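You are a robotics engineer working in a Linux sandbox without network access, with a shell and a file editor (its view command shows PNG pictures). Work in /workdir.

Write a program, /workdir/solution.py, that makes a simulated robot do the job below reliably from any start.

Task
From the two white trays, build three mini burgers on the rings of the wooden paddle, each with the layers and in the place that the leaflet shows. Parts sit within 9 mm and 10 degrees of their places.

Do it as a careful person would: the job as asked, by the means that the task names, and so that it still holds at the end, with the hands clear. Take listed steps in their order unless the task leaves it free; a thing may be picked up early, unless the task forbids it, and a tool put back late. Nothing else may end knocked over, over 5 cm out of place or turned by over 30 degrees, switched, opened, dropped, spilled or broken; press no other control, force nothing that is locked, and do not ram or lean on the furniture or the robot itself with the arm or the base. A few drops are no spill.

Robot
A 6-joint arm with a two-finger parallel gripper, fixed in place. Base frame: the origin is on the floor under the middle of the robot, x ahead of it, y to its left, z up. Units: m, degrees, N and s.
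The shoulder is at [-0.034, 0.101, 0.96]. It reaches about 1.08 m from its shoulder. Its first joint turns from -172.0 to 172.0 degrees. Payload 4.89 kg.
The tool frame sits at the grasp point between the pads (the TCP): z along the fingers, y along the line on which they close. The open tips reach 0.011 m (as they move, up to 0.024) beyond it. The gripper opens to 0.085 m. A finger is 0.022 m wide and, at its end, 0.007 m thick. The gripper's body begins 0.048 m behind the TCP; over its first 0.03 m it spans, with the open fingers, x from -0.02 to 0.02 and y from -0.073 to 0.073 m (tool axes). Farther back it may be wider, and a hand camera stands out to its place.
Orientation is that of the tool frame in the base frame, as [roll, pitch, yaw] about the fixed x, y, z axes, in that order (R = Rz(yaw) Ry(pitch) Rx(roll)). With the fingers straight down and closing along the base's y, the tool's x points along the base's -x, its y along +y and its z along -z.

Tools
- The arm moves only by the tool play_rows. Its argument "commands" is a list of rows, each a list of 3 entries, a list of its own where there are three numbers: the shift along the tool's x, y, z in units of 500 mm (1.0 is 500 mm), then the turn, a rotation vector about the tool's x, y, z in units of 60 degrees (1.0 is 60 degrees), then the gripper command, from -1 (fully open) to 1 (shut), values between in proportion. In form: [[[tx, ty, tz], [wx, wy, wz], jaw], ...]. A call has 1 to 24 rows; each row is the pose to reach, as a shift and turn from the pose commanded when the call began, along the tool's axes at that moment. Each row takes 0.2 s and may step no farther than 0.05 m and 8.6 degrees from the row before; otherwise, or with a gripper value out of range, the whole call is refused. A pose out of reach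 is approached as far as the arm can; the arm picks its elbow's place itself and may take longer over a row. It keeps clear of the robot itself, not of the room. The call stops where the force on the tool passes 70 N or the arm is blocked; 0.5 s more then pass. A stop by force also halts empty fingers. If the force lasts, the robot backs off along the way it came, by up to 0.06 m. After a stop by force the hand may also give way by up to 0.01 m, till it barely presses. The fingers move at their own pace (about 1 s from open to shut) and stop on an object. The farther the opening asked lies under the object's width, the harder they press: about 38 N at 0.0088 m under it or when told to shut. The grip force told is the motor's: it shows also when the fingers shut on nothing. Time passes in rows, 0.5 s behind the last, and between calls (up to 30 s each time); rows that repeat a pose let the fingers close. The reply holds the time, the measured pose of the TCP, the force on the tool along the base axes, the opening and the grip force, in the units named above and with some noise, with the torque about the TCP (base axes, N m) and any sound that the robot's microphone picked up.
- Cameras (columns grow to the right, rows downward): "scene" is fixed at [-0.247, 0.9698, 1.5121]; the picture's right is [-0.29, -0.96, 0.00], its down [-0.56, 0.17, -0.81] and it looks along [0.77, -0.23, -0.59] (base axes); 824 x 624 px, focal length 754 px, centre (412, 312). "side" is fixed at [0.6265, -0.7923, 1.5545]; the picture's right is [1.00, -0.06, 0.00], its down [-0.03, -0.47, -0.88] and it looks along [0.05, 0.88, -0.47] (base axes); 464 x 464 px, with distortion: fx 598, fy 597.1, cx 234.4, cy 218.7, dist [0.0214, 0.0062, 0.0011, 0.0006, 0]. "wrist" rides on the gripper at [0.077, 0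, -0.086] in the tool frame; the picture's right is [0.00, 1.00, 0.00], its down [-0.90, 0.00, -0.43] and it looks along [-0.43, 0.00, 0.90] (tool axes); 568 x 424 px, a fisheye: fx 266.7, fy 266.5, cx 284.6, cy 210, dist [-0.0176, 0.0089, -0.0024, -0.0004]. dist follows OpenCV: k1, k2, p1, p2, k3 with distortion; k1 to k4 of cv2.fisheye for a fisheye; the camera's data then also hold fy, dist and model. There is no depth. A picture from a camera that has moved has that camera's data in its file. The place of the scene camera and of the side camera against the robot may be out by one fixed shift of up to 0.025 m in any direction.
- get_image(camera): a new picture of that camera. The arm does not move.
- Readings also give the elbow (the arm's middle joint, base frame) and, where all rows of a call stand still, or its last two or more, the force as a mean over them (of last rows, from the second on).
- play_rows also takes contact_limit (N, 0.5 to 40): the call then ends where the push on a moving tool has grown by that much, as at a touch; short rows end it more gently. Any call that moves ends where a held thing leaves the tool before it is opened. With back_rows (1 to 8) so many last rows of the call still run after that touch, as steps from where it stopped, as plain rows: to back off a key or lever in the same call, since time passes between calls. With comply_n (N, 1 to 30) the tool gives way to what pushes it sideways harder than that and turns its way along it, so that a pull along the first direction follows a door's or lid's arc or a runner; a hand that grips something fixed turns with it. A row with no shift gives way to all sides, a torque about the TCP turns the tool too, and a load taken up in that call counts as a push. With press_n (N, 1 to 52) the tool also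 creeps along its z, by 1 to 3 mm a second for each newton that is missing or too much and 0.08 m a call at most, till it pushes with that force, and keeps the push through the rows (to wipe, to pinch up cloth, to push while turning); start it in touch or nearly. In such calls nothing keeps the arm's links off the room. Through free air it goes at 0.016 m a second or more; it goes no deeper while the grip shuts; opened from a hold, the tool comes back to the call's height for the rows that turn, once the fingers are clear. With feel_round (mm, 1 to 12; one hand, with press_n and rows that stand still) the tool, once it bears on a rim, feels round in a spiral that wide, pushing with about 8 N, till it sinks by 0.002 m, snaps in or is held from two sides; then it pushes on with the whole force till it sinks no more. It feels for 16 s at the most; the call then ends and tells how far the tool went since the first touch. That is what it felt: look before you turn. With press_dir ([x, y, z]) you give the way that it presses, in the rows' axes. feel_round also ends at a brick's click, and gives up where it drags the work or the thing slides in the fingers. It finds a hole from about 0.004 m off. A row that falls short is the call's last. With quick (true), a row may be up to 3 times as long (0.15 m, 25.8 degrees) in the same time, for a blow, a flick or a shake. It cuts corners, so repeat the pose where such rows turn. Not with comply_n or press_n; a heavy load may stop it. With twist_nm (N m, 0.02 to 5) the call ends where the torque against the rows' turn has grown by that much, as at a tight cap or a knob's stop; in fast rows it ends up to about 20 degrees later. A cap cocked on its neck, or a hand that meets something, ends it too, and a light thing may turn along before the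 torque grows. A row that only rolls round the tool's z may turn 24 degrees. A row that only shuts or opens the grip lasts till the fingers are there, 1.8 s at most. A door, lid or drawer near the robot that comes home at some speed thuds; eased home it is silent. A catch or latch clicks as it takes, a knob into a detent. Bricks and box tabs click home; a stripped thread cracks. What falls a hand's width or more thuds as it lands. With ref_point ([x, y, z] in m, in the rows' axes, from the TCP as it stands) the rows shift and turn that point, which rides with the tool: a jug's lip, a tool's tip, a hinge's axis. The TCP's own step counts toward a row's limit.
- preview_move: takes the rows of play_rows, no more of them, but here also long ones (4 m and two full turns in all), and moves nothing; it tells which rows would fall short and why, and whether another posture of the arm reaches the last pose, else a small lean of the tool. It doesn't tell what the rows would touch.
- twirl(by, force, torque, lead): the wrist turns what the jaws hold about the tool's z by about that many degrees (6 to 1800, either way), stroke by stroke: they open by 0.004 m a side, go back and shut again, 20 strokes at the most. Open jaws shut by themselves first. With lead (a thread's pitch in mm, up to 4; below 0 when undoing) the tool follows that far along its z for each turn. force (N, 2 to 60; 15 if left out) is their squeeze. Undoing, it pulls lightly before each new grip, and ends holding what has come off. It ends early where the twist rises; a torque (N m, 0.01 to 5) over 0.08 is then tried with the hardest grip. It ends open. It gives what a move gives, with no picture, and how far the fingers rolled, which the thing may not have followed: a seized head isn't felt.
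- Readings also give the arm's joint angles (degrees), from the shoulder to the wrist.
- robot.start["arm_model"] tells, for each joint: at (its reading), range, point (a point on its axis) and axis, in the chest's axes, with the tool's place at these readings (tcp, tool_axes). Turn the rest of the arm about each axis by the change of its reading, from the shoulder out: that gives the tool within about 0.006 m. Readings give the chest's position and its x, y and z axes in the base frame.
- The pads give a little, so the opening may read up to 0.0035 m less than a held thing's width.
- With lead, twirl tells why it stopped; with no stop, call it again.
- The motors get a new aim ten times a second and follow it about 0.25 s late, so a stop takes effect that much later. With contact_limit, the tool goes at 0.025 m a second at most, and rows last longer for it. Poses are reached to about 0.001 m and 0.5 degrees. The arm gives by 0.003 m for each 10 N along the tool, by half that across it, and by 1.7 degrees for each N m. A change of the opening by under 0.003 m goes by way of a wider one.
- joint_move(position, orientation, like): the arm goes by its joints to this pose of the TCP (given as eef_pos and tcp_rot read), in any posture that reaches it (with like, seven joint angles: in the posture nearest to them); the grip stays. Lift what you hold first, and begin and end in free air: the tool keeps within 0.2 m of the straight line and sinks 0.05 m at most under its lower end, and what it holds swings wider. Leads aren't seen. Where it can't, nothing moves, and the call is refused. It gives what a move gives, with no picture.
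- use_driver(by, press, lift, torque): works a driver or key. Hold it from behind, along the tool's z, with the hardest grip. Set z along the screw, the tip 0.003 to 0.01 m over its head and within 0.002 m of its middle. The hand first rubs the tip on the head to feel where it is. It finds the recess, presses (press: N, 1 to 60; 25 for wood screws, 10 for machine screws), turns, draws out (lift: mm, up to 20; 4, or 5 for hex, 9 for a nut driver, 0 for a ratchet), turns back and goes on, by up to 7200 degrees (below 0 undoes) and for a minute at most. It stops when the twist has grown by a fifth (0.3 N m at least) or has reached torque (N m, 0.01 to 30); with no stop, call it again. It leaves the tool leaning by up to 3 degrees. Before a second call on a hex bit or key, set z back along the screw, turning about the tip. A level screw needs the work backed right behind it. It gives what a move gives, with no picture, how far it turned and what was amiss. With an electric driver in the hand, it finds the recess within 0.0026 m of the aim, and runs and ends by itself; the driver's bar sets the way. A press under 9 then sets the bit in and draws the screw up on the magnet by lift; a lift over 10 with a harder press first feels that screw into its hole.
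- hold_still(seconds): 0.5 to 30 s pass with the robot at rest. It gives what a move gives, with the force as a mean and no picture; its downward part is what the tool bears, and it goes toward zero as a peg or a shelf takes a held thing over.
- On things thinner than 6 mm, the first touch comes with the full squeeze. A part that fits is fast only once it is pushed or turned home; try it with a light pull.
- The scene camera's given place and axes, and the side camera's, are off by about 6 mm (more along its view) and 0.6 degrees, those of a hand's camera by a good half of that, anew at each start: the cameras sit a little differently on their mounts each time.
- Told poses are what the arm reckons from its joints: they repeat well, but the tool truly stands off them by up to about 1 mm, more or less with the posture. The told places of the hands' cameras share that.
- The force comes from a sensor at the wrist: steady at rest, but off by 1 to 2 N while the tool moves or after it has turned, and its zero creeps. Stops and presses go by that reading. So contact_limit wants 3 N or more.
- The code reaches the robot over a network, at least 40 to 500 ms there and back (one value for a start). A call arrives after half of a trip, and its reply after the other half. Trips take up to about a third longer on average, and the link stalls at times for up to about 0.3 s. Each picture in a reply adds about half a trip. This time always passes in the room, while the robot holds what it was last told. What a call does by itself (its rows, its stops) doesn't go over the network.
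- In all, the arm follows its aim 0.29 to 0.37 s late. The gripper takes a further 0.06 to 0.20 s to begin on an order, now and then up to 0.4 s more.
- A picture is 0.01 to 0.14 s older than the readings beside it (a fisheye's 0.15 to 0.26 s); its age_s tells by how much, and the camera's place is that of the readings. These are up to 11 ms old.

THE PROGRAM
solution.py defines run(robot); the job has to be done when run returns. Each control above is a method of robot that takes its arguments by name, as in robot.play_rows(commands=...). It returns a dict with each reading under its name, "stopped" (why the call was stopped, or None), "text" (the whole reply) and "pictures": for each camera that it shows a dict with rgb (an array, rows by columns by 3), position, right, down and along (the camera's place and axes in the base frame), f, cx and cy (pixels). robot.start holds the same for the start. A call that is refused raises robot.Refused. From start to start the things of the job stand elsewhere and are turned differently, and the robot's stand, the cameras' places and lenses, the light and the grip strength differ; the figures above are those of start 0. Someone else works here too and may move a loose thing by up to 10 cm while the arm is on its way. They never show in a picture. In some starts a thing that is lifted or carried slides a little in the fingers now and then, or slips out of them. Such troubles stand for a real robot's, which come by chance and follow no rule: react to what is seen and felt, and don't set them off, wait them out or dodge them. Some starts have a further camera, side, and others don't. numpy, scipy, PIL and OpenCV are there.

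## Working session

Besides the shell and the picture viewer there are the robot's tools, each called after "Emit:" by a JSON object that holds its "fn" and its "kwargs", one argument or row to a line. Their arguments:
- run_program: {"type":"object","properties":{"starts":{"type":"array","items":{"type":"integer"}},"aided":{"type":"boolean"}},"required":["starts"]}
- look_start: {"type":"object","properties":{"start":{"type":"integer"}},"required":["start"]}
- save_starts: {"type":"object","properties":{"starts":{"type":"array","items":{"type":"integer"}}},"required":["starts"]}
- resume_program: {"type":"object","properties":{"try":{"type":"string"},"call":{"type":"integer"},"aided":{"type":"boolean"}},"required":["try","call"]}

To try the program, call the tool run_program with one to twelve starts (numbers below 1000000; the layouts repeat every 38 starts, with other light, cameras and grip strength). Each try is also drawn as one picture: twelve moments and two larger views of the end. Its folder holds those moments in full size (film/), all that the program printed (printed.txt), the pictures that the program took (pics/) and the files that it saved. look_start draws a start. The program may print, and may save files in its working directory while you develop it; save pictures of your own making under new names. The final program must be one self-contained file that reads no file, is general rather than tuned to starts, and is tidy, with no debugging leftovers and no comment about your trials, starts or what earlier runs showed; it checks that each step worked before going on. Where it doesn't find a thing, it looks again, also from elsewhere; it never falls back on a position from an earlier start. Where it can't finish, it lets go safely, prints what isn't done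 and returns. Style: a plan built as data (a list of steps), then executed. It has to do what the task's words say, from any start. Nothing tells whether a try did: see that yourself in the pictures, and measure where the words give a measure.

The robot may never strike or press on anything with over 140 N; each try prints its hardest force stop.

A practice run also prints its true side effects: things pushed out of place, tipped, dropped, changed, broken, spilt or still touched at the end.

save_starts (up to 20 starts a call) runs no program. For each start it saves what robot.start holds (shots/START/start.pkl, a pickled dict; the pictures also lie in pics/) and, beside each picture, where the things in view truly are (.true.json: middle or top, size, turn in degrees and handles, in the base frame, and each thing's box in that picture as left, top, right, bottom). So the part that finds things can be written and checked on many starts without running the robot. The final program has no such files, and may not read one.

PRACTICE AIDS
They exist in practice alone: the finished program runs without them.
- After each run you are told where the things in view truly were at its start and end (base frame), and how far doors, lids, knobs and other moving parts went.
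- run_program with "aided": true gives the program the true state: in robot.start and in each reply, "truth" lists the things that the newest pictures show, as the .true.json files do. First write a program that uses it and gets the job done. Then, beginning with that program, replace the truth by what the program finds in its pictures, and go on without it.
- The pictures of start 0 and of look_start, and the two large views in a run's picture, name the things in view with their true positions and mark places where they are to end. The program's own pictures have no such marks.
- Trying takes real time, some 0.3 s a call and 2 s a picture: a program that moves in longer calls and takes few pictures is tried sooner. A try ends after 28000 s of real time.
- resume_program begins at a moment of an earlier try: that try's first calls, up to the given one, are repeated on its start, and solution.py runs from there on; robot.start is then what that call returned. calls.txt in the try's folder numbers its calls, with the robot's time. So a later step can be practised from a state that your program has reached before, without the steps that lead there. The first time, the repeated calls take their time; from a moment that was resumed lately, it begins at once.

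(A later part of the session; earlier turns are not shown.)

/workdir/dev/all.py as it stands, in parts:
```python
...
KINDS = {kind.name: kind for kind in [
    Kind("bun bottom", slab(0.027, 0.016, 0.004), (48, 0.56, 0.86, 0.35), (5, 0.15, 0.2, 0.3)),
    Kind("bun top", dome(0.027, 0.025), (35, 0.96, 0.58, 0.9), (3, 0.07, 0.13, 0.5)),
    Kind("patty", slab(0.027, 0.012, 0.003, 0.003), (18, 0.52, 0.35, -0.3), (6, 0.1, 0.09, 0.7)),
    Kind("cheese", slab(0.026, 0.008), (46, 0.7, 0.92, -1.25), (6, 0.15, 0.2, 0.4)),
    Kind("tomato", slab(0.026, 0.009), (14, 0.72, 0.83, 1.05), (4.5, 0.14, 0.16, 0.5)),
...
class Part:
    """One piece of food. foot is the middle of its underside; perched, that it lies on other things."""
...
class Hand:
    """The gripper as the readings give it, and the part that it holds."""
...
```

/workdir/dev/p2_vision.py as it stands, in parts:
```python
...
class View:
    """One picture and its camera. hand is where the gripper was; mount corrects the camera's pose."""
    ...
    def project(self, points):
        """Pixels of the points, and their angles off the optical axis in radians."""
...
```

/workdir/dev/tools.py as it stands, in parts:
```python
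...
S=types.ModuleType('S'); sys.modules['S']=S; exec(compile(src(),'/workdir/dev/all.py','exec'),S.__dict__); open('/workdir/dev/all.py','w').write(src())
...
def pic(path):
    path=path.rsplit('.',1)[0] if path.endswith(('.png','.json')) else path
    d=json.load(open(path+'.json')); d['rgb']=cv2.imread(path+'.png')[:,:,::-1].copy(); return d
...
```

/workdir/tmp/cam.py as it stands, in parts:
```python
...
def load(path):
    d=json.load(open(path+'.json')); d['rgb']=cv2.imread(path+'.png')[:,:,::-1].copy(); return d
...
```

```bash
cd /workdir/runs/006_start0; grep '< survey' trace.txt | head -1 | fold -w 220; grep -nE 'feel_down|!!|> perform|set_gap|NOTE|by=place' trace.txt | cut -c1-200 | sed -n 1,135p
```

```text
 107.9 < survey [<tomato [0.9594, 0.0993, 0.8]>, <bun top [0.528, 0.5527, 0.8]>, <cheese [0.6805, 0.4195, 0.8]>, <cheese [0.815, 0.2766, 0.804]>, <patty [0.8627, 0.3252, 0.804]>, <bun top [0.5357, 0.7485, 0.804]>, <tomat
o [1.0553, 0.241, 0.8]>, <patty [0.4742, 0.8088, 0.804]>, <onion [0.591, 0.4754, 0.8]>, <patty [0.3788, 0.7082, 0.804]>, <patty [0.4266, 0.7585, 0.804]>, <cucumber [0.9712, 0.3138, 0.804]>, <bun top [0.4371, 0.6476, 0.80
4]>, <bun bottom [0.3443, 0.9387, 0.8]>, <bun bottom [0.3506, 0.8018, 0.804]>, <cucumber [0.771, 0.3762, 0.804]>, <onion [0.8859, 0.2418, 0.804]>, <bun bottom [0.4074, 0.8669, 0.804]>][B([0.8538, 0.3235, 0.809],-44.6), B
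([0.426, 0.7534, 0.809],-43.2)]Counter()
1:   0.0 > perform [, bun bottom as layer 1 on ring 1, False]
28: 126.7   feel_down [, P([0.4086, 0.865, 0.8015],85,32), 0.008] -> True dz=0.9 dxy=0.5 gap=0.0644 F=[0.0, -0.2, 0.7]
29: 130.1   set_gap [, 0.0475] -> None 0.054 20.1
37: 146.9   feel_down [, P([0.7339, 0.5359, 0.8166],135,32), 0.006] -> True dz=0.6 dxy=0.1 gap=0.054 F=[-0.2, 0.1, 0.4]
38: 146.9   confirm [V34, bun bottom, [0.7339, 0.5359, 0.816], 0.014] -> [0.7316, 0.5362, 0.816] d=2.3 fit=0.62 unl=0.7 rival=5.0 cheese by=place
39: 150.9   feel_down [, P([0.7362, 0.5357, 0.8166],135,32), 0.006] -> True dz=0.6 dxy=0.8 gap=0.054 F=[0.0, -0.1, 0.3]
40: 150.9   confirm [V35, bun bottom, [0.7339, 0.5359, 0.816], 0.014] -> [0.7335, 0.5352, 0.816] d=0.9 fit=0.59 unl=0.5 rival=4.7 cheese by=place
41: 153.2   set_gap [, 0.064] -> None 0.0648 0.0
49: 168.3 > perform [, bun bottom as layer 1 on ring 1, False]
56: 177.7   feel_down [, P([0.7347, 0.5355, 0.813],230,0), 0.008] -> True dz=0.6 dxy=0.5 gap=0.0644 F=[-0.1, -0.2, 0.7]
57: 181.2   set_gap [, 0.0475] -> None 0.0533 18.4
61: 190.0   feel_down [, P([0.6076, 0.6634, 0.8166],-45,0), 0.006] -> True dz=0.7 dxy=0.4 gap=0.0533 F=[-0.4, -0.3, 1.0]
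62: 190.0   confirm [V43, bun bottom, [0.6076, 0.6634, 0.816], 0.014] -> [0.6046, 0.6638, 0.816] d=3.0 fit=0.63 unl=0.6 rival=4.8 cheese by=place
63: 193.9   feel_down [, P([0.6105, 0.6633, 0.8166],-45,0), 0.006] -> True dz=0.8 dxy=0.3 gap=0.0533 F=[-0.3, -0.2, 0.2]
64: 193.9   confirm [V44, bun bottom, [0.6076, 0.6634, 0.816], 0.014] -> [0.6072, 0.6644, 0.816] d=1.0 fit=0.61 unl=0.5 rival=5.0 cheese by=place
65: 196.2   set_gap [, 0.064] -> None 0.064 0.2
70: 200.5 > perform [, bun bottom as layer 1 on ring 2, False]
79: 209.7   feel_down [, P([0.3506, 0.8018, 0.8011],315,0), 0.008] -> True dz=0.8 dxy=0.1 gap=0.064 F=[-0.4, -0.4, 0.6]
80: 213.0   set_gap [, 0.0475] -> None 0.0533 18.1
84: 222.2   feel_down [, P([0.6714, 0.5994, 0.8166],-45,0), 0.006] -> True dz=0.7 dxy=0.3 gap=0.0533 F=[0.5, -0.3, 0.9]
85: 222.2   confirm [V48, bun bottom, [0.6714, 0.5994, 0.816], 0.014] -> [0.6706, 0.5992, 0.816] d=0.8 fit=0.52 unl=0.4 rival=4.7 cheese by=place
86: 224.6   set_gap [, 0.064] -> None 0.064 0.0
92: 228.2 > perform [, bun bottom as layer 1 on ring 3, False]
98: 237.7   feel_down [, P([0.3448, 0.9354, 0.7973],40,24), 0.008] -> True dz=1.0 dxy=0.4 gap=0.0644 F=[-0.2, 0.4, 1.0]
99: 241.2   set_gap [, 0.0475] -> None 0.0533 18.1
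111: 257.4 !! perform Setback('the paddle is not to be seen')
112: 257.4 > perform [, bun bottom as layer 1 on ring 3, True]
114: 267.7   feel_down [, P([0.3448, 0.9354, 0.8016],40,24), 0.015] -> True dz=0.1 dxy=0.3 gap=0.0533 F=[-0.6, 0.3, 0.8]
115: 269.7   set_gap [, 0.064] -> None 0.064 0.1
126: 296.4   feel_down [, P([0.3451, 0.9341, 0.7973],45,24), 0.008] -> True dz=1.2 dxy=0.2 gap=0.064 F=[0.0, 0.3, 0.5]
127: 299.8   set_gap [, 0.0475] -> None 0.0536 19.0
139: 316.0 !! perform Setback('the paddle is not to be seen')
140: 316.0 > perform [, bun bottom as layer 1 on ring 3, True]
142: 326.2   feel_down [, P([0.3451, 0.9341, 0.8018],45,24), 0.015] -> True dz=0.0 dxy=0.7 gap=0.0536 F=[0.2, 0.3, 0.3]
143: 328.2   set_gap [, 0.064] -> None 0.0644 0.1
151: 352.7   feel_down [, P([0.3447, 0.9352, 0.7973],110,24), 0.008] -> True dz=1.2 dxy=0.4 gap=0.0644 F=[-0.6, -0.4, 1.2]
152: 356.1   set_gap [, 0.0475] -> None 0.0533 18.8
156: 367.3   feel_down [, P([0.735, 0.5357, 0.8166],135,24), 0.006] -> True dz=0.8 dxy=0.4 gap=0.0533 F=[0.3, -0.2, 1.2]
157: 367.3   confirm [V71, bun bottom, [0.735, 0.5357, 0.816], 0.014] -> [0.7346, 0.535, 0.816] d=0.8 fit=0.66 unl=0.4 rival=4.2 cheese by=place
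158: 369.6   set_gap [, 0.064] -> None 0.064 0.0
165: 373.4 > perform [, patty as layer 2 on ring 1, False]
171: 388.9   feel_down [, P([0.47, 0.8048, 0.8013],35,24), 0.008] -> True dz=0.7 dxy=0.5 gap=0.064 F=[-0.3, -0.2, 0.6]
172: 392.3   set_gap [, 0.0475] -> None 0.054 22.7
176: 400.3   feel_down [, P([0.6079, 0.6633, 0.8326],-45,24), 0.006] -> True dz=0.6 dxy=0.6 gap=0.054 F=[0.4, -0.3, 0.8]
177: 400.3   confirm [V75, patty, [0.6079, 0.6633, 0.832], 0.014] -> [0.6064, 0.6618, 0.832] d=2.1 fit=0.53 unl=0.5 rival=3.5 tomato by=place
178: 404.4   feel_down [, P([0.6099, 0.6646, 0.8326],-45,24), 0.006] -> True dz=0.5 dxy=0.8 gap=0.054 F=[-0.2, 0.5, 0.5]
179: 404.4   confirm [V76, patty, [0.6079, 0.6633, 0.832], 0.014] -> [0.6079, 0.6644, 0.832] d=1.1 fit=0.58 unl=0.6 rival=3.4 tomato by=place
180: 406.5   set_gap [, 0.064] -> None 0.0648 0.1
187: 410.4 > perform [, cucumber as layer 2 on ring 2, False]
195: 419.6   feel_down [, P([0.7702, 0.3763, 0.8028],315,0), 0.008] -> True dz=0.7 dxy=0.7 gap=0.057 F=[-0.4, 0.3, 0.4]
196: 423.1   set_gap [, 0.0395] -> None 0.0451 18.7
200: 431.1   feel_down [, P([0.6716, 0.5995, 0.8339],-45,0), 0.006] -> True dz=0.5 dxy=0.2 gap=0.0451 F=[-0.3, -0.2, 0.9]
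201: 431.1   confirm [V80, cucumber, [0.6716, 0.5995, 0.832], 0.014] -> [0.6704, 0.5963, 0.832] d=3.4 fit=0.60 unl=0.8 rival=3.5 bun bottom by=place
202: 434.9   feel_down [, P([0.6726, 0.6028, 0.8339],-45,0), 0.006] -> True dz=0.3 dxy=1.1 gap=0.0451 F=[0.0, 0.2, 0.8]
203: 434.9   confirm [V81, cucumber, [0.6716, 0.5995, 0.832], 0.014] -> [0.6708, 0.5996, 0.832] d=0.8 fit=0.70 unl=0.7 rival=3.6 bun bottom by=place
204: 437.3   set_gap [, 0.056] -> None 0.0562 0.0
211: 440.9 > perform [, tomato as layer 2 on ring 3, False]
217: 451.4   feel_down [, P([1.0537, 0.2382, 0.7981],340,40), 0.008] -> True dz=1.2 dxy=0.3 gap=0.0625 F=[-0.2, 0.0, 0.9]
218: 454.8   set_gap [, 0.0455] -> None 0.0511 18.5
229: 469.7 !! perform Setback('the paddle is not to be seen')
230: 469.7 > perform [, tomato as layer 2 on ring 3, True]
232: 480.3   feel_down [, P([1.0537, 0.2382, 0.8022],340,40), 0.015] -> True dz=0.2 dxy=0.9 gap=0.0511 F=[-0.5, 0.2, 1.3]
233: 482.1   set_gap [, 0.062] -> None 0.0622 0.1
241: 509.7   feel_down [, P([1.0528, 0.2373, 0.7979],30,32), 0.008] -> True dz=1.3 dxy=0.7 gap=0.0625 F=[-0.4, 0.1, 0.3]
242: 513.1   set_gap [, 0.0455] -> None 0.0514 19.8
254: 534.2   feel_down [, P([0.6072, 0.665, 0.833],134,32), 0.006] -> True dz=13.0 dxy=0.8 gap=0.0514 F=[0.1, 0.0, 1.2]
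255: 534.2 !! perform Setback('the tomato did not meet its stack at the expected height')
256: 534.2 > perform [, tomato as layer 2 on ring 3, True]
258: 546.6   feel_down [, P([1.0528, 0.2373, 0.8023],30,32), 0.015] -> True dz=0.4 dxy=0.4 gap=0.0514 F=[0.0, 0.2, 0.8]
259: 548.4   set_gap [, 0.062] -> None 0.0625 0.0
267: 576.5   feel_down [, P([1.0533, 0.2373, 0.7979],30,32), 0.008] -> True dz=1.0 dxy=0.7 gap=0.0625 F=[0.4, -0.3, 0.5]
268: 579.9   set_gap [, 0.0455] -> None 0.0514 19.2
276: 599.5   feel_down [, P([0.6071, 0.6646, 0.833],134,32), 0.006] -> True dz=12.9 dxy=0.2 gap=0.0514 F=[0.4, -0.1, 1.0]
277: 599.5 !! perform Setback('the tomato did not meet its stack at the expected height')
278: 599.5 > perform [, tomato as layer 2 on ring 3, True]
280: 612.0   feel_down [, P([1.0533, 0.2373, 0.802],30,32), 0.015] -> True dz=0.4 dxy=0.8 gap=0.0514 F=[-0.1, -0.4, 0.7]
281: 614.1   set_gap [, 0.062] -> None 0.0625 0.1
289: 642.2   feel_down [, P([1.0536, 0.2357, 0.7979],30,32), 0.008] -> True dz=1.1 dxy=1.1 gap=0.0625 F=[0.5, 0.1, 0.5]
290: 645.6   set_gap [, 0.0455] -> None 0.0514 19.3
298: 665.1   feel_down [, P([0.6073, 0.665, 0.833],134,32), 0.006] -> True dz=12.3 dxy=0.6 gap=0.0514 F=[0.3, 0.0, 0.9]
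299: 665.1 !! perform Setback('the tomato did not meet its stack at the expected height')
300: 665.1 > perform [, tomato as layer 2 on ring 3, True]
302: 677.5   feel_down [, P([1.0536, 0.2357, 0.8021],30,32), 0.015] -> True dz=1.8 dxy=0.2 gap=0.0511 F=[-0.1, 0.0, 0.5]
303: 679.5   set_gap [, 0.062] -> None 0.0622 0.0
311: 708.3   feel_down [, P([1.0531, 0.2348, 0.7979],30,32), 0.008] -> True dz=1.3 dxy=0.4 gap=0.0625 F=[0.0, -0.1, 0.9]
312: 711.7   set_gap [, 0.0455] -> None 0.0511 18.1
320: 731.2   feel_down [, P([0.6072, 0.6649, 0.833],134,32), 0.006] -> True dz=15.2 dxy=0.3 gap=0.0507 F=[-0.2, -0.1, 0.2]
321: 731.2 !! perform Setback('the tomato did not meet its stack at the expected height')
322: 731.2 > perform [, tomato as layer 2 on ring 3, True]
324: 743.5   feel_down [, P([1.0531, 0.2348, 0.8023],30,32), 0.015] -> True dz=2.0 dxy=0.4 gap=0.0507 F=[-0.5, -0.1, -0.1]
325: 745.3   set_gap [, 0.062] -> None 0.0622 0.0
333: 773.7   feel_down [, P([1.0552, 0.2348, 0.7979],30,32), 0.008] -> True dz=1.0 dxy=0.4 gap=0.0622 F=[0.3, 0.3, 0.8]
334: 777.1   set_gap [, 0.0455] -> None 0.0507 18.4
342: 796.7   feel_down [, P([0.6068, 0.6649, 0.833],134,32), 0.006] -> True dz=12.7 dxy=0.6 gap=0.0507 F=[0.0, -0.2, 1.3]
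343: 796.7 !! perform Setback('the tomato did not meet its stack at the expected height')
344: 796.7 > perform [, tomato as layer 2 on ring 3, True]
346: 809.5   feel_down [, P([1.0552, 0.2348, 0.8019],30,32), 0.015] -> True dz=0.5 dxy=0.9 gap=0.0507 F=[-0.1, 0.0, 1.0]
347: 811.5   set_gap [, 0.062] -> None 0.0622 0.0
355: 839.8   feel_down [, P([1.0556, 0.2348, 0.7979],30,32), 0.008] -> True dz=1.0 dxy=0.2 gap=0.0625 F=[-0.2, 0.4, 0.1]
356: 843.2   set_gap [, 0.0455] -> None 0.0507 19.1
364: 862.9   feel_down [, P([0.6071, 0.6641, 0.833],135,32), 0.006] -> True dz=14.9 dxy=0.8 gap=0.0507 F=[0.2, 0.0, -0.7]
365: 862.9 !! perform Setback('the tomato did not meet its stack at the expected height')
366: 862.9 > perform [, cheese as layer 3 on ring 1, True]
368: 874.9   feel_down [, P([1.0556, 0.2348, 0.802],30,32), 0.015] -> True dz=4.4 dxy=0.6 gap=0.0507 F=[0.2, 0.3, 0.4]
369: 876.9   set_gap [, 0.062] -> None 0.0622 0.1
378: 901.4   feel_down [, P([0.6808, 0.421, 0.7975],195,0), 0.008] -> True dz=0.7 dxy=0.3 gap=0.0622 F=[-0.2, 0.2, 1.0]
379: 904.8   set_gap [, 0.0455] -> None 0.0522 21.1
383: 912.7   feel_down [, P([0.7337, 0.5361, 0.845],135,0), 0.006] -> False dz=-6.3 dxy=1.0 gap=0.0522 F=[0.7, 0.5, -0.2]
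384: 912.7 !! perform Setback('the cheese did not meet its stack at the expected height')
385: 912.7 > perform [, cheese as layer 3 on ring 1, True]
387: 921.0   feel_down [, P([0.6808, 0.421, 0.8016],195,0), 0.015] -> True dz=-0.1 dxy=0.7 gap=0.0522 F=[0.2, -0.7, 0.8]
388: 922.8   set_gap [, 0.062] -> None 0.0629 0.0
397: 939.9   feel_down [, P([0.6802, 0.4209, 0.7975],215,0), 0.008] -> True dz=1.0 dxy=0.8 gap=0.0625 F=[-0.6, 0.5, 0.3]
398: 943.3   set_gap [, 0.0455] -> None 0.0455 0.6
399: 945.3   set_gap [, 0.062] -> None 0.0625 0.1
402: 953.5 !! perform Setback('the fingers shut to 46 mm on the cheese')
403: 953.5 > perform [, cheese as layer 3 on ring 1, True]
410: 963.8   feel_down [, P([0.6262, 0.4237, 0.7975],270,0), 0.008] -> True dz=0.7 dxy=0.5 gap=0.0625 F=[0.3, 0.2, 0.6]
411: 967.2   set_gap [, 0.0455] -> None 0.0511 18.6
415: 974.8   feel_down [, P([0.7337, 0.5361, 0.845],315,0), 0.006] -> False dz=-5.7 dxy=0.7 gap=0.0511 F=[0.3, -0.1, -0.3]
416: 974.8 !! perform Setback('the cheese did not meet its stack at the expected height')
417: 974.8 > perform [, cheese as layer 3 on ring 1, True]
419: 982.7   feel_down [, P([0.6262, 0.4237, 0.8017],270,0), 0.015] -> True dz=-0.2 dxy=0.7 gap=0.0511 F=[-0.1, 0.3, 0.7]
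420: 984.5   set_gap [, 0.062] -> None 0.0625 0.0
428:1003.4   feel_down [, P([0.6248, 0.4243, 0.7975],265,0), 0.008] -> True dz=0.8 dxy=0.5 gap=0.0625 F=[-0.2, 0.2, 0.5]
429:1006.8   set_gap [, 0.0455] -> None 0.0514 19.4
433:1014.6   feel_down [, P([0.7337, 0.5361, 0.845],315,0), 0.006] -> False dz=-6.1 dxy=0.9 gap=0.0514 F=[0.3, 0.2, -0.2]
434:1014.6 !! perform Setback('the cheese did not meet its stack at the expected height')
435:1014.6 > perform [, cheese as layer 3 on ring 1, True]
437:1022.7   feel_down [, P([0.6248, 0.4243, 0.8017],265,0), 0.015] -> True dz=-0.5 dxy=0.7 gap=0.0514 F=[-0.1, 0.0, 0.1]
438:1024.5   set_gap [, 0.062] -> None 0.0625 0.1
446:1043.4   feel_down [, P([0.6236, 0.4252, 0.7975],270,0), 0.008] -> True dz=0.9 dxy=0.5 gap=0.0625 F=[-0.5, 0.3, 1.0]
447:1046.8   set_gap [, 0.0455] -> None 0.0511 17.8
451:1054.4   feel_down [, P([0.7337, 0.5361, 0.845],315,0), 0.006] -> False dz=-6.1 dxy=0.4 gap=0.0511 F=[-0.2, 0.6, 0.3]
452:1054.4 !! perform Setback('the cheese did not meet its stack at the expected height')
```

View /workdir/start0/pics/000_scene.png

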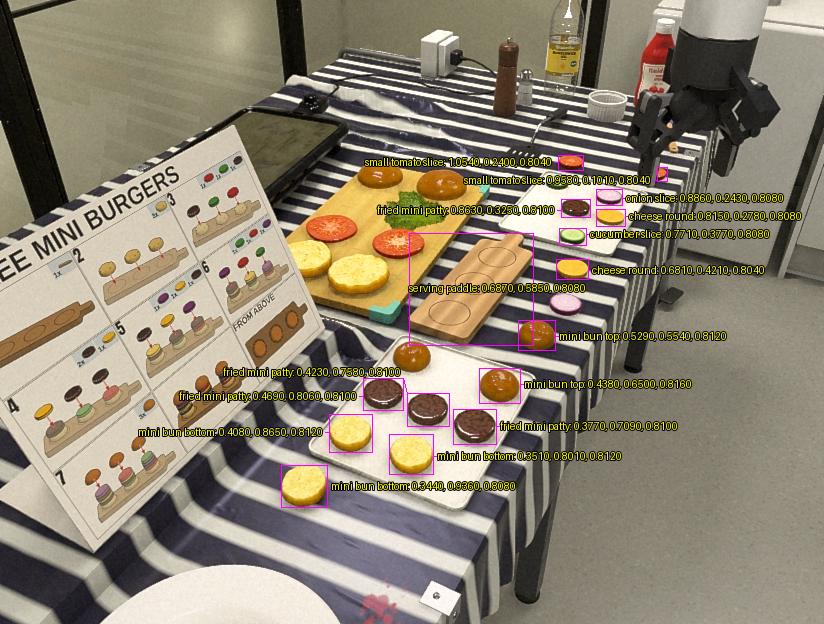

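```bash
cd /workdir/runs/006_start0; sed -n '392,409p;455,636p' trace.txt | grep -vE 'find_parts \[\[V[0-9]+\]\] -> \[\]|choose_grip|rough_paddle' | cut -c1-230
```

```text
 934.9   confirm [V141, cheese, [0.6805, 0.4199, 0.8]] -> [0.6802, 0.4209, 0.8] d=1.0 fit=0.77 unl=0.6 rival=4.6 bun bottom by=refresh
 934.9   confirm [V141, onion, [0.5912, 0.4752, 0.8]] -> [0.5906, 0.4763, 0.8] d=1.2 fit=0.68 unl=0.4 rival=28.6 patty by=refresh
 939.9   feel_down [, P([0.6802, 0.4209, 0.7975],215,0), 0.008] -> True dz=1.0 dxy=0.8 gap=0.0625 F=[-0.6, 0.5, 0.3]
 943.3   set_gap [, 0.0455] -> None 0.0455 0.6
 945.3   set_gap [, 0.062] -> None 0.0625 0.1
 947.1 > search_near [, [0.6802, 0.4209, 0.8]]
 953.5   find_parts [[V142, V143, V144], [0.81, 0.832, 0.854]] -> [<cheese [0.6268, 0.4229, 0.8005]>, <bun top [0.5273, 0.5542, 0.7965]>, <cheese [0.8174, 0.2772, 0.8014]>, <onion [0.5912, 0.4748, 0.8015]>] 
 953.5 !! perform Setback('the fingers shut to 46 mm on the cheese')
 953.5 > perform [, cheese as layer 3 on ring 1, True]
 953.5 > free_hand []
 953.5 > pick [, <cheese [0.6268, 0.4229, 0.8]>]
 958.4   confirm [V145, cheese, [0.6268, 0.4229, 0.8]] -> [0.6262, 0.4237, 0.8] d=1.1 fit=0.79 unl=1.1 rival=2.9 bun bottom by=refresh
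1062.2   feel_down [, P([0.6236, 0.4252, 0.8019],270,0), 0.015] -> True dz=-0.2 dxy=0.9 gap=0.0511 F=[-0.4, 0.3, 0.6]
1064.0   set_gap [, 0.062] -> None 0.0622 0.1
1065.8 > search_near [, [0.623, 0.4259, 0.8016]]
1073.2   find_parts [[V157, V158, V159], [0.81, 0.832, 0.854]] -> [<bun top [0.5278, 0.5545, 0.7965]>, <cheese [0.6218, 0.4251, 0.7998]>, <cheese [0.8194, 0.2771, 0.7994]>, <onion [0.5909, 0.4758, 0.7997]>] 
1073.2 > pick [, <cheese [0.6218, 0.4251, 0.8]>]
1077.6   confirm [V160, cheese, [0.6218, 0.4251, 0.8]] -> [0.6214, 0.4258, 0.8] d=0.8 fit=0.80 unl=0.9 rival=3.2 bun bottom by=refresh
1082.9   feel_down [, P([0.6214, 0.4258, 0.7975],270,0), 0.008] -> True dz=0.5 dxy=0.3 gap=0.0622 F=[0.0, 0.1, 0.6]
1086.2   set_gap [, 0.0455] -> None 0.0507 19.4
1086.2 > place [, cheese as layer 3 on ring 1]
1089.6   fit_paddle [V161, B([0.6704, 0.6001, 0.816],134.7)] -> [B([0.6704, 0.5989, 0.816],134.8), 0.434] 
1089.6   paddle_in_place [, V161] -> True 
1093.8   feel_down [, P([0.7337, 0.5361, 0.845],315,0), 0.006] -> False dz=-6.1 dxy=1.1 gap=0.0507 F=[0.2, 0.4, -0.1]
1093.8 !! perform Setback('the cheese did not meet its stack at the expected height')
1093.8 > perform [, cheese as layer 3 on ring 1, True]
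1093.8 > free_hand []
1101.4   feel_down [, P([0.6214, 0.4258, 0.8015],270,0), 0.015] -> True dz=0.1 dxy=0.6 gap=0.0507 F=[-0.2, -0.5, 0.9]
1103.4   set_gap [, 0.062] -> None 0.0622 0.1
1105.2 > search_near [, [0.6218, 0.4262, 0.8016]]
1112.6   find_parts [[V162, V163, V164], [0.81, 0.832, 0.854]] -> [<bun top [0.5277, 0.5543, 0.7967]>, <cheese [0.6204, 0.4255, 0.8]>, <onion [0.5908, 0.4757, 0.7998]>] 
1112.6 > pick [, <cheese [0.6204, 0.4255, 0.8]>]
1117.5   confirm [V165, cheese, [0.6204, 0.4255, 0.8]] -> [0.6202, 0.4262, 0.8] d=0.7 fit=0.80 unl=0.8 rival=3.6 bun bottom by=refresh
1122.7   feel_down [, P([0.6202, 0.4262, 0.7975],270,0), 0.008] -> True dz=0.7 dxy=0.3 gap=0.0622 F=[0.0, 0.2, 0.7]
1126.1   set_gap [, 0.0455] -> None 0.0507 18.6
1126.1 > place [, cheese as layer 3 on ring 1]
1128.8   NOTE ['stopped in row 11: the held thing left the tool; the commanded pose is now the measured one'] at P([0.6857, 0.4891, 0.8699],-64,-0) gap 0.0451
1128.8 !! perform Setback('the move ended early (stopped in row 11: the held thing left the tool; the commanded pose is now the measured one)')
1128.8 > perform [, patty as layer 3 on ring 2, True]
1128.8 > free_hand []
1130.8   set_gap [, 0.062] -> None 0.0622 0.0
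1132.6 > search_near [, [0.6857, 0.4891, 0.8699]]
1140.5   find_parts [[V166, V167, V168], [0.81, 0.832, 0.854]] -> [<cheese [0.6215, 0.4545, 0.8048]>, <bun top [0.5278, 0.5533, 0.7967]>, <bun top [0.4324, 0.6529, 0.7959]>, <cheese [0.8188, 0.2757, 0.7994]>, <patty [0.8693, 0.322
1140.5 > pick [, <patty [0.6078, 0.6704, 0.8252] perched>]
1144.7   confirm [V169, patty, [0.6078, 0.6704, 0.8252]] -> [0.6092, 0.6688, 0.8252] d=2.1 fit=0.64 unl=0.5 rival=4.1 tomato by=refresh
1147.0   confirm [V170, patty, [0.6092, 0.6688, 0.8252]] -> [0.6099, 0.6688, 0.8252] d=0.8 fit=0.66 unl=0.5 rival=4.1 tomato by=refresh
1147.0   confirm [V170, bun top, [0.4324, 0.6529, 0.804]] -> [0.4385, 0.6507, 0.804] d=6.5 fit=0.58 unl=0.4 rival=6.8 tomato by=refresh
1149.3   confirm [V171, patty, [0.6099, 0.6688, 0.8252]] -> [0.6108, 0.6685, 0.8252] d=0.9 fit=0.66 unl=0.6 rival=3.7 tomato by=refresh
1149.3   confirm [V171, bun top, [0.5293, 0.7497, 0.804]] -> [0.529, 0.7465, 0.804] d=3.2 fit=0.65 unl=0.1 rival=5.9 bun bottom by=refresh
1149.3   confirm [V171, bun top, [0.4385, 0.6507, 0.804]] -> [0.4381, 0.6492, 0.804] d=1.6 fit=0.74 unl=0.4 rival=7.0 tomato by=refresh
1154.5   feel_down [, P([0.6108, 0.6685, 0.8258],230,0), 0] -> False dz=-0.4 dxy=0.4 gap=0.064 F=[0.5, -0.3, 0.0]
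1157.9   set_gap [, 0.0475] -> None 0.0536 20.8
1157.9 > place [, patty as layer 3 on ring 2]
1162.3   fit_paddle [V172, B([0.6704, 0.6001, 0.816],134.7)] -> [B([0.6708, 0.5993, 0.816],134.9), 0.7828] 
1162.3   paddle_in_place [, V172] -> True 
1165.1   feel_down [, P([0.6704, 0.6001, 0.8416],315,0), 0.006] -> True dz=8.9 dxy=0.1 gap=0.0536 F=[0.5, -0.3, 0.9]
1165.1 !! perform Setback('the patty did not meet its stack at the expected height')
1165.1 > perform [, patty as layer 3 on ring 2, True]
1165.1 > free_hand []
1173.1   feel_down [, P([0.6108, 0.6685, 0.8258],230,0), 0.015] -> True dz=-0.2 dxy=1.0 gap=0.0536 F=[-0.2, 0.3, 1.1]
1174.9   set_gap [, 0.064] -> None 0.0648 0.1
1176.7 > search_near [, [0.6112, 0.6694, 0.8256]]
1182.8   find_parts [[V173, V174, V175], [0.81, 0.832, 0.854]] -> [<bun top [0.5294, 0.5527, 0.7973]>, <bun top [0.5297, 0.7499, 0.7969]>, <bun top [0.4354, 0.6498, 0.7977]>, <patty [0.4185, 0.7597, 0.7963]>, <cheese [0.6262, 0.44
1182.8 > pick [, <patty [0.4185, 0.7597, 0.804]>]
1187.2   confirm [V176, patty, [0.4185, 0.7597, 0.804]] -> [0.4221, 0.7572, 0.804] d=4.3 fit=0.65 unl=0.2 rival=3.9 tomato by=refresh
1187.2   confirm [V176, bun top, [0.4354, 0.6498, 0.804]] -> [0.4383, 0.651, 0.804] d=3.1 fit=0.79 unl=0.1 rival=5.7 bun bottom by=refresh
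1187.2   confirm [V176, patty, [0.3711, 0.7099, 0.804]] -> [0.3762, 0.7085, 0.804] d=5.3 fit=0.65 unl=0.4 rival=3.8 tomato by=refresh
1192.4   feel_down [, P([0.4221, 0.7572, 0.801],230,0), 0.008] -> True dz=0.9 dxy=0.2 gap=0.0644 F=[-0.1, -0.2, 0.7]
1195.7   set_gap [, 0.0475] -> None 0.0536 19.9
1195.7 > place [, patty as layer 3 on ring 2]
1200.3   fit_paddle [V177, B([0.6704, 0.6001, 0.816],134.7)] -> [B([0.6707, 0.5994, 0.816],134.9), 0.7583] 
1200.3   paddle_in_place [, V177] -> True 
1203.9   feel_down [, P([0.6704, 0.6001, 0.8416],315,0), 0.006] -> True dz=0.9 dxy=0.5 gap=0.0536 F=[0.3, 0.0, 1.0]
1203.9   confirm [V178, patty, [0.6704, 0.6001, 0.841], 0.014] -> [0.6667, 0.6016, 0.841] d=4.0 fit=0.59 unl=0.7 rival=3.6 tomato by=place
1207.9   feel_down [, P([0.6742, 0.599, 0.8416],315,0), 0.006] -> True dz=1.2 dxy=0.7 gap=0.0536 F=[-0.2, -0.1, 0.7]
1207.9   confirm [V179, patty, [0.6704, 0.6001, 0.841], 0.014] -> [0.6712, 0.5997, 0.841] d=0.9 fit=0.57 unl=0.7 rival=3.6 tomato by=place
1210.0   set_gap [, 0.064] -> None 0.0644 0.1
1211.8 > inspect []
1213.6   fit_paddle [V180, B([0.6744, 0.5961, 0.816],-44.0)] -> [B([0.6716, 0.5994, 0.816],-45.1), 0.5859] 
1213.6   confirm [V180, patty, [0.6081, 0.6631, 0.832], 0.012] -> [0.6078, 0.6653, 0.832] d=2.3 fit=0.58 unl=1.1 rival=5.9 tomato by=inspect
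1213.6   confirm [V180, patty, [0.6716, 0.5994, 0.841], 0.012] -> [0.672, 0.5993, 0.841] d=0.4 fit=0.58 unl=0.7 rival=4.2 tomato by=inspect
1213.6   confirm [V180, bun bottom, [0.7352, 0.5357, 0.816], 0.012] -> [0.7351, 0.5353, 0.816] d=0.4 fit=0.59 unl=0.5 rival=4.4 cheese by=inspect
1213.6 > perform [, cheese as layer 4 on ring 2, False]
1213.6 > pick [, <cheese [0.6262, 0.4497, 0.8]>]
1217.2   confirm [V181, cheese, [0.6262, 0.4497, 0.8]] -> [0.6188, 0.4568, 0.8] d=10.2 fit=0.76 unl=0.7 rival=10.1 cucumber by=refresh
1217.2   confirm [V181, onion, [0.5925, 0.4759, 0.8]] -> None d=2.2 fit=0.41 unl=12.3 rival=37.4 patty by=refresh
1220.4   confirm [V182, cheese, [0.6188, 0.4568, 0.8]] -> [0.6187, 0.4566, 0.8] d=0.2 fit=0.78 unl=0.9 rival=9.5 bun bottom by=refresh
1220.4   confirm [V182, onion, [0.5925, 0.4759, 0.8]] -> None d=1.7 fit=0.36 unl=10.6 rival=46.1 patty by=refresh
1225.9   feel_down [, P([0.6187, 0.4566, 0.7975],325,0), 0.008] -> True dz=0.7 dxy=0.4 gap=0.0622 F=[0.3, -0.1, 0.9]
1229.3   set_gap [, 0.0455] -> None 0.0514 18.4
1229.3 > place [, cheese as layer 4 on ring 2]
1232.5   fit_paddle [V183, B([0.6716, 0.5994, 0.816],-45.1)] -> [B([0.6708, 0.5992, 0.816],-45.0), 0.6855] 
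1232.5   paddle_in_place [, V183] -> True 
1236.0   feel_down [, P([0.6716, 0.5994, 0.854],-45,0), 0.006] -> True dz=0.4 dxy=0.5 gap=0.0514 F=[0.0, 0.3, 0.8]
1236.0   confirm [V184, cheese, [0.6716, 0.5994, 0.853], 0.014] -> None d=0.8 fit=0.26 unl=1.3 rival=3.3 bun bottom by=place
1238.2   set_gap [, 0.062] -> None 0.0625 0.0
1240.0 > inspect []
1241.8   fit_paddle [V185, B([0.6716, 0.5994, 0.816],-44.0)] -> [B([0.6717, 0.5998, 0.816],-45.1), 0.5838] 
1241.8   confirm [V185, patty, [0.6082, 0.6635, 0.832], 0.012] -> [0.6078, 0.6657, 0.832] d=2.2 fit=0.59 unl=1.2 rival=6.3 tomato by=inspect
1241.8   confirm [V185, cheese, [0.6717, 0.5998, 0.853], 0.012] -> [0.6748, 0.5961, 0.853] d=4.8 fit=0.34 unl=0.3 rival=6.9 bun bottom by=inspect
1241.8   confirm [V185, bun bottom, [0.7353, 0.536, 0.816], 0.012] -> [0.7351, 0.5356, 0.816] d=0.4 fit=0.58 unl=0.5 rival=4.5 cheese by=inspect
1241.8 > perform [, tomato as layer 5 on ring 2, False]
1241.8 > pick [, <tomato [1.0572, 0.2367, 0.8]>]
1247.0   confirm [V186, tomato, [1.0572, 0.2367, 0.8]] -> [1.0557, 0.2342, 0.8] d=2.9 fit=0.82 unl=0.8 rival=13.8 onion by=refresh
1252.2   feel_down [, P([1.0557, 0.2342, 0.7981],340,40), 0.008] -> True dz=1.3 dxy=0.4 gap=0.0625 F=[0.0, -0.3, 0.4]
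1255.6   set_gap [, 0.0455] -> None 0.0514 19.1
1255.6 > place [, tomato as layer 5 on ring 2]
1262.5   fit_paddle [V187, B([0.6717, 0.5998, 0.816],-45.1)] -> [B([0.6718, 0.5974, 0.816],-44.7), 0.4629] 
1262.5   paddle_in_place [, V187] -> True 
1266.1   feel_down [, P([0.6717, 0.5998, 0.862],-45,40), 0.006] -> True dz=0.3 dxy=0.1 gap=0.0514 F=[-0.4, 0.1, 0.9]
1266.1   confirm [V188, tomato, [0.6717, 0.5998, 0.861], 0.014] -> [0.6703, 0.5979, 0.861] d=2.3 fit=0.76 unl=0.2 rival=8.7 patty by=place
1270.3   feel_down [, P([0.6732, 0.6015, 0.862],-45,40), 0.006] -> True dz=0.5 dxy=0.3 gap=0.0514 F=[-0.3, 0.1, 1.5]
1270.3   confirm [V189, tomato, [0.6717, 0.5998, 0.861], 0.014] -> [0.6721, 0.5993, 0.861] d=0.6 fit=0.77 unl=0.2 rival=8.5 patty by=place
1272.5   set_gap [, 0.062] -> None 0.0625 0.0
1274.3 > inspect []
1276.7   fit_paddle [V190, B([0.6717, 0.5998, 0.816],-44.0)] -> [B([0.6719, 0.5999, 0.816],-45.1), 0.5919] 
1276.7   confirm [V190, patty, [0.6084, 0.6637, 0.832], 0.012] -> [0.6079, 0.666, 0.832] d=2.4 fit=0.58 unl=1.3 rival=6.5 tomato by=inspect
1276.7   confirm [V190, tomato, [0.6719, 0.5999, 0.861], 0.012] -> [0.6725, 0.601, 0.861] d=1.2 fit=0.71 unl=0.5 rival=11.0 bun bottom by=inspect
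1276.7   confirm [V190, bun bottom, [0.7355, 0.5362, 0.816], 0.012] -> [0.7353, 0.5359, 0.816] d=0.4 fit=0.57 unl=0.4 rival=4.1 cheese by=inspect
1276.7 > perform [, bun top as layer 6 on ring 2, False]
1276.7 > pick [, <bun top [0.5294, 0.5527, 0.8]>]
1280.2   confirm [V191, bun top, [0.5294, 0.5527, 0.8]] -> [0.5289, 0.5533, 0.8] d=0.7 fit=0.79 unl=1.0 rival=7.5 tomato by=refresh
1280.2   confirm [V191, onion, [0.5925, 0.4759, 0.8]] -> [0.5903, 0.4768, 0.8] d=2.3 fit=0.75 unl=0.2 rival=33.9 patty by=refresh
1285.7   feel_down [, P([0.5289, 0.5533, 0.797],315,0), 0.008] -> True dz=0.7 dxy=0.6 gap=0.0644 F=[0.0, -0.2, 0.5]
1289.1   set_gap [, 0.0475] -> None 0.0536 19.9
1289.1 > place [, bun top as layer 6 on ring 2]
1292.5   fit_paddle [V192, B([0.6719, 0.5999, 0.816],-45.1)] -> [B([0.6709, 0.5995, 0.816],-45.1), 0.7095] 
1292.5   paddle_in_place [, V192] -> True 
1296.2   feel_down [, P([0.6719, 0.5999, 0.8706],-45,0), 0.006] -> True dz=0.2 dxy=0.3 gap=0.0536 F=[0.1, 0.1, 1.7]
1296.2   confirm [V193, bun top, [0.6719, 0.5999, 0.87], 0.014] -> [0.6721, 0.596, 0.87] d=4.0 fit=0.50 unl=1.0 rival=8.7 tomato by=place
1300.3   feel_down [, P([0.6715, 0.604, 0.8706],-45,0), 0.006] -> True dz=0.1 dxy=0.4 gap=0.0536 F=[-0.2, 0.0, 1.3]
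1300.3   confirm [V194, bun top, [0.6719, 0.5999, 0.87], 0.014] -> [0.6705, 0.6034, 0.87] d=3.7 fit=0.55 unl=0.9 rival=7.9 tomato by=place
1304.3   feel_down [, P([0.673, 0.601, 0.8706],-45,0), 0.006] -> True dz=-0.1 dxy=0.3 gap=0.0536 F=[-0.5, 0.0, 1.3]
1304.3   confirm [V195, bun top, [0.6719, 0.5999, 0.87], 0.014] -> [0.6728, 0.597, 0.87] d=3.0 fit=0.50 unl=0.9 rival=8.6 tomato by=place
1306.1 !! perform Setback('the bun top does not come to its place')
1306.1 > perform [, bun top as layer 6 on ring 2, True]
1306.1 > free_hand []
1314.8   feel_down [, P([0.5289, 0.5533, 0.8013],315,0), 0.015] -> True dz=-0.4 dxy=0.2 gap=0.0536 F=[-0.1, 0.4, 0.2]
1316.8   set_gap [, 0.064] -> None 0.0648 0.1
1318.7 > search_near [, [0.5288, 0.5534, 0.8008]]
1327.3   find_parts [[V196, V197, V198], [0.81, 0.832, 0.854, 0.876]] -> [<bun top [0.5282, 0.5529, 0.797]>, <bun top [0.436, 0.6527, 0.7971]>, <patty [0.3726, 0.714, 0.7943]>, <onion [0.5909, 0.4767, 0.8004]>] 
1327.3 > pick [, <bun top [0.5282, 0.5529, 0.8]>]
1331.3   confirm [V199, bun top, [0.5282, 0.5529, 0.8]] -> [0.5276, 0.5532, 0.8] d=0.7 fit=0.80 unl=0.3 rival=6.9 bun bottom by=refresh
1331.3   confirm [V199, onion, [0.5909, 0.4767, 0.8]] -> [0.5911, 0.4776, 0.8] d=0.9 fit=0.67 unl=0.5 rival=35.1 patty by=refresh
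1336.8   feel_down [, P([0.5276, 0.5532, 0.797],230,0), 0.008] -> True dz=0.5 dxy=0.9 gap=0.0644 F=[-0.1, -0.1, 0.0]
1340.2   set_gap [, 0.0475] -> None 0.054 20.3
1340.2 > place [, bun top as layer 6 on ring 2]
1345.0   fit_paddle [V200, B([0.6719, 0.5999, 0.816],-45.1)] -> [B([0.671, 0.5995, 0.816],-45.1), 0.7124] 
1345.0   paddle_in_place [, V200] -> True 
1348.8   feel_down [, P([0.6719, 0.5999, 0.8706],-45,0), 0.006] -> True dz=0.5 dxy=0.5 gap=0.054 F=[0.5, 0.1, 0.9]
1348.8   confirm [V201, bun top, [0.6719, 0.5999, 0.87], 0.014] -> [0.6682, 0.5995, 0.87] d=3.8 fit=0.56 unl=0.3 rival=5.8 bun bottom by=place
1352.8   feel_down [, P([0.6758, 0.6008, 0.8706],-45,0), 0.006] -> True dz=0.1 dxy=0.3 gap=0.054 F=[0.1, 0.2, 1.0]
1352.8   confirm [V202, bun top, [0.6719, 0.5999, 0.87], 0.014] -> [0.6723, 0.5986, 0.87] d=1.4 fit=0.46 unl=0.2 rival=5.8 bun bottom by=place
1355.0   set_gap [, 0.064] -> None 0.0636 0.1
1356.8 > inspect []
1359.0   fit_paddle [V203, B([0.6719, 0.5999, 0.816],-44.0)] -> [B([0.6718, 0.5997, 0.816],-45.1), 0.5281] 
1359.0   confirm [V203, patty, [0.6083, 0.6635, 0.832], 0.012] -> [0.6073, 0.6658, 0.832] d=2.5 fit=0.56 unl=1.3 rival=6.3 tomato by=inspect
1359.0   confirm [V203, bun top, [0.6718, 0.5997, 0.87], 0.012] -> [0.6754, 0.598, 0.87] d=4.0 fit=0.35 unl=0.4 rival=6.3 bun bottom by=inspect
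1359.0   confirm [V203, bun bottom, [0.7353, 0.5359, 0.816], 0.012] -> [0.735, 0.5356, 0.816] d=0.4 fit=0.53 unl=0.4 rival=4.2 cucumber by=inspect
1359.0 > free_hand []
```

```bash
cd /workdir; cat tmp/mont.py; cat >> dev/tools.py <<'EOF'
class Run:
    def __init__(s,d):
        s.d='/workdir/runs/'+d; s.meta=pickle.load(open(s.d+'/views.pkl','rb')); s.files=sorted(glob.glob(s.d+'/pics/*wrist.png'),key=lambda f:int(f.split('/')[-1].split('_')[0]))
        if len(s.files)>len(s.meta): s.files=s.files[1:]
    def V(s,n,mount=None):
        p,a,g,l,m=s.meta[n-1][:5]
        v=S.View(pic(s.files[n-1]),S.Hand(p,a,g,l and S.Part(S.KINDS[l[0]],l[1])),m if mount is None else mount); v.n=n; return v
    def raw(s,n): return cv2.imread(s.files[n-1])
def dots(im,v,pts,col=(0,255,0),k=1):
    for p in v.project(np.asarray(pts))[0].reshape(-1,2):
        if np.isfinite(p).all() and abs(p).max()<3000: cv2.circle(im,(int((p[0]+.5)*k),int((p[1]+.5)*k)),1,col,-1)
    return im
def label(im,t):
    cv2.putText(im,str(t),(5,18),0,.6,(0,0,0),3); cv2.putText(im,str(t),(5,18),0,.6,(0,255,255),1); return im
def grid(ims,c,path):
    while len(ims)%c: ims=ims+[np.zeros_like(ims[0])]
    cv2.imwrite(path,np.vstack([np.hstack(ims[i:i+c]) for i in range(0,len(ims),c)]))
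EOF
cat > tmp/a.py <<'EOF'
import sys; sys.path.insert(0,'/workdir/dev')
from tools import *
r=Run('006_start0'); print(len(r.files),len(r.meta))
grid([label(r.raw(n),n) for n in (181,183,184,185,187,188,192,193,203)],3,'/workdir/tmp/m1.png')
EOF
python3 tmp/a.py
```

```text
import cv2,numpy as np,sys
def mont(ims,cols,size=None):
    if size: ims=[cv2.resize(i,size,interpolation=cv2.INTER_AREA) for i in ims]
    while len(ims)%cols: ims.append(np.zeros_like(ims[0]))
    return np.vstack([np.hstack(ims[i:i+cols]) for i in range(0,len(ims),cols)])
if __name__=='__main__':
    for k in range(0,40,12):
        ims=[]
        for s in range(k+2,min(k+14,40)):
            im=cv2.imread(f'shots/{s}/pics/000_scene.png'); cv2.putText(im,str(s),(10,40),0,1.4,(0,255,255),3); ims.append(im)
        cv2.imwrite(f'tmp/m{k}.jpg',mont(ims,4,(494,374)))
203 203
```

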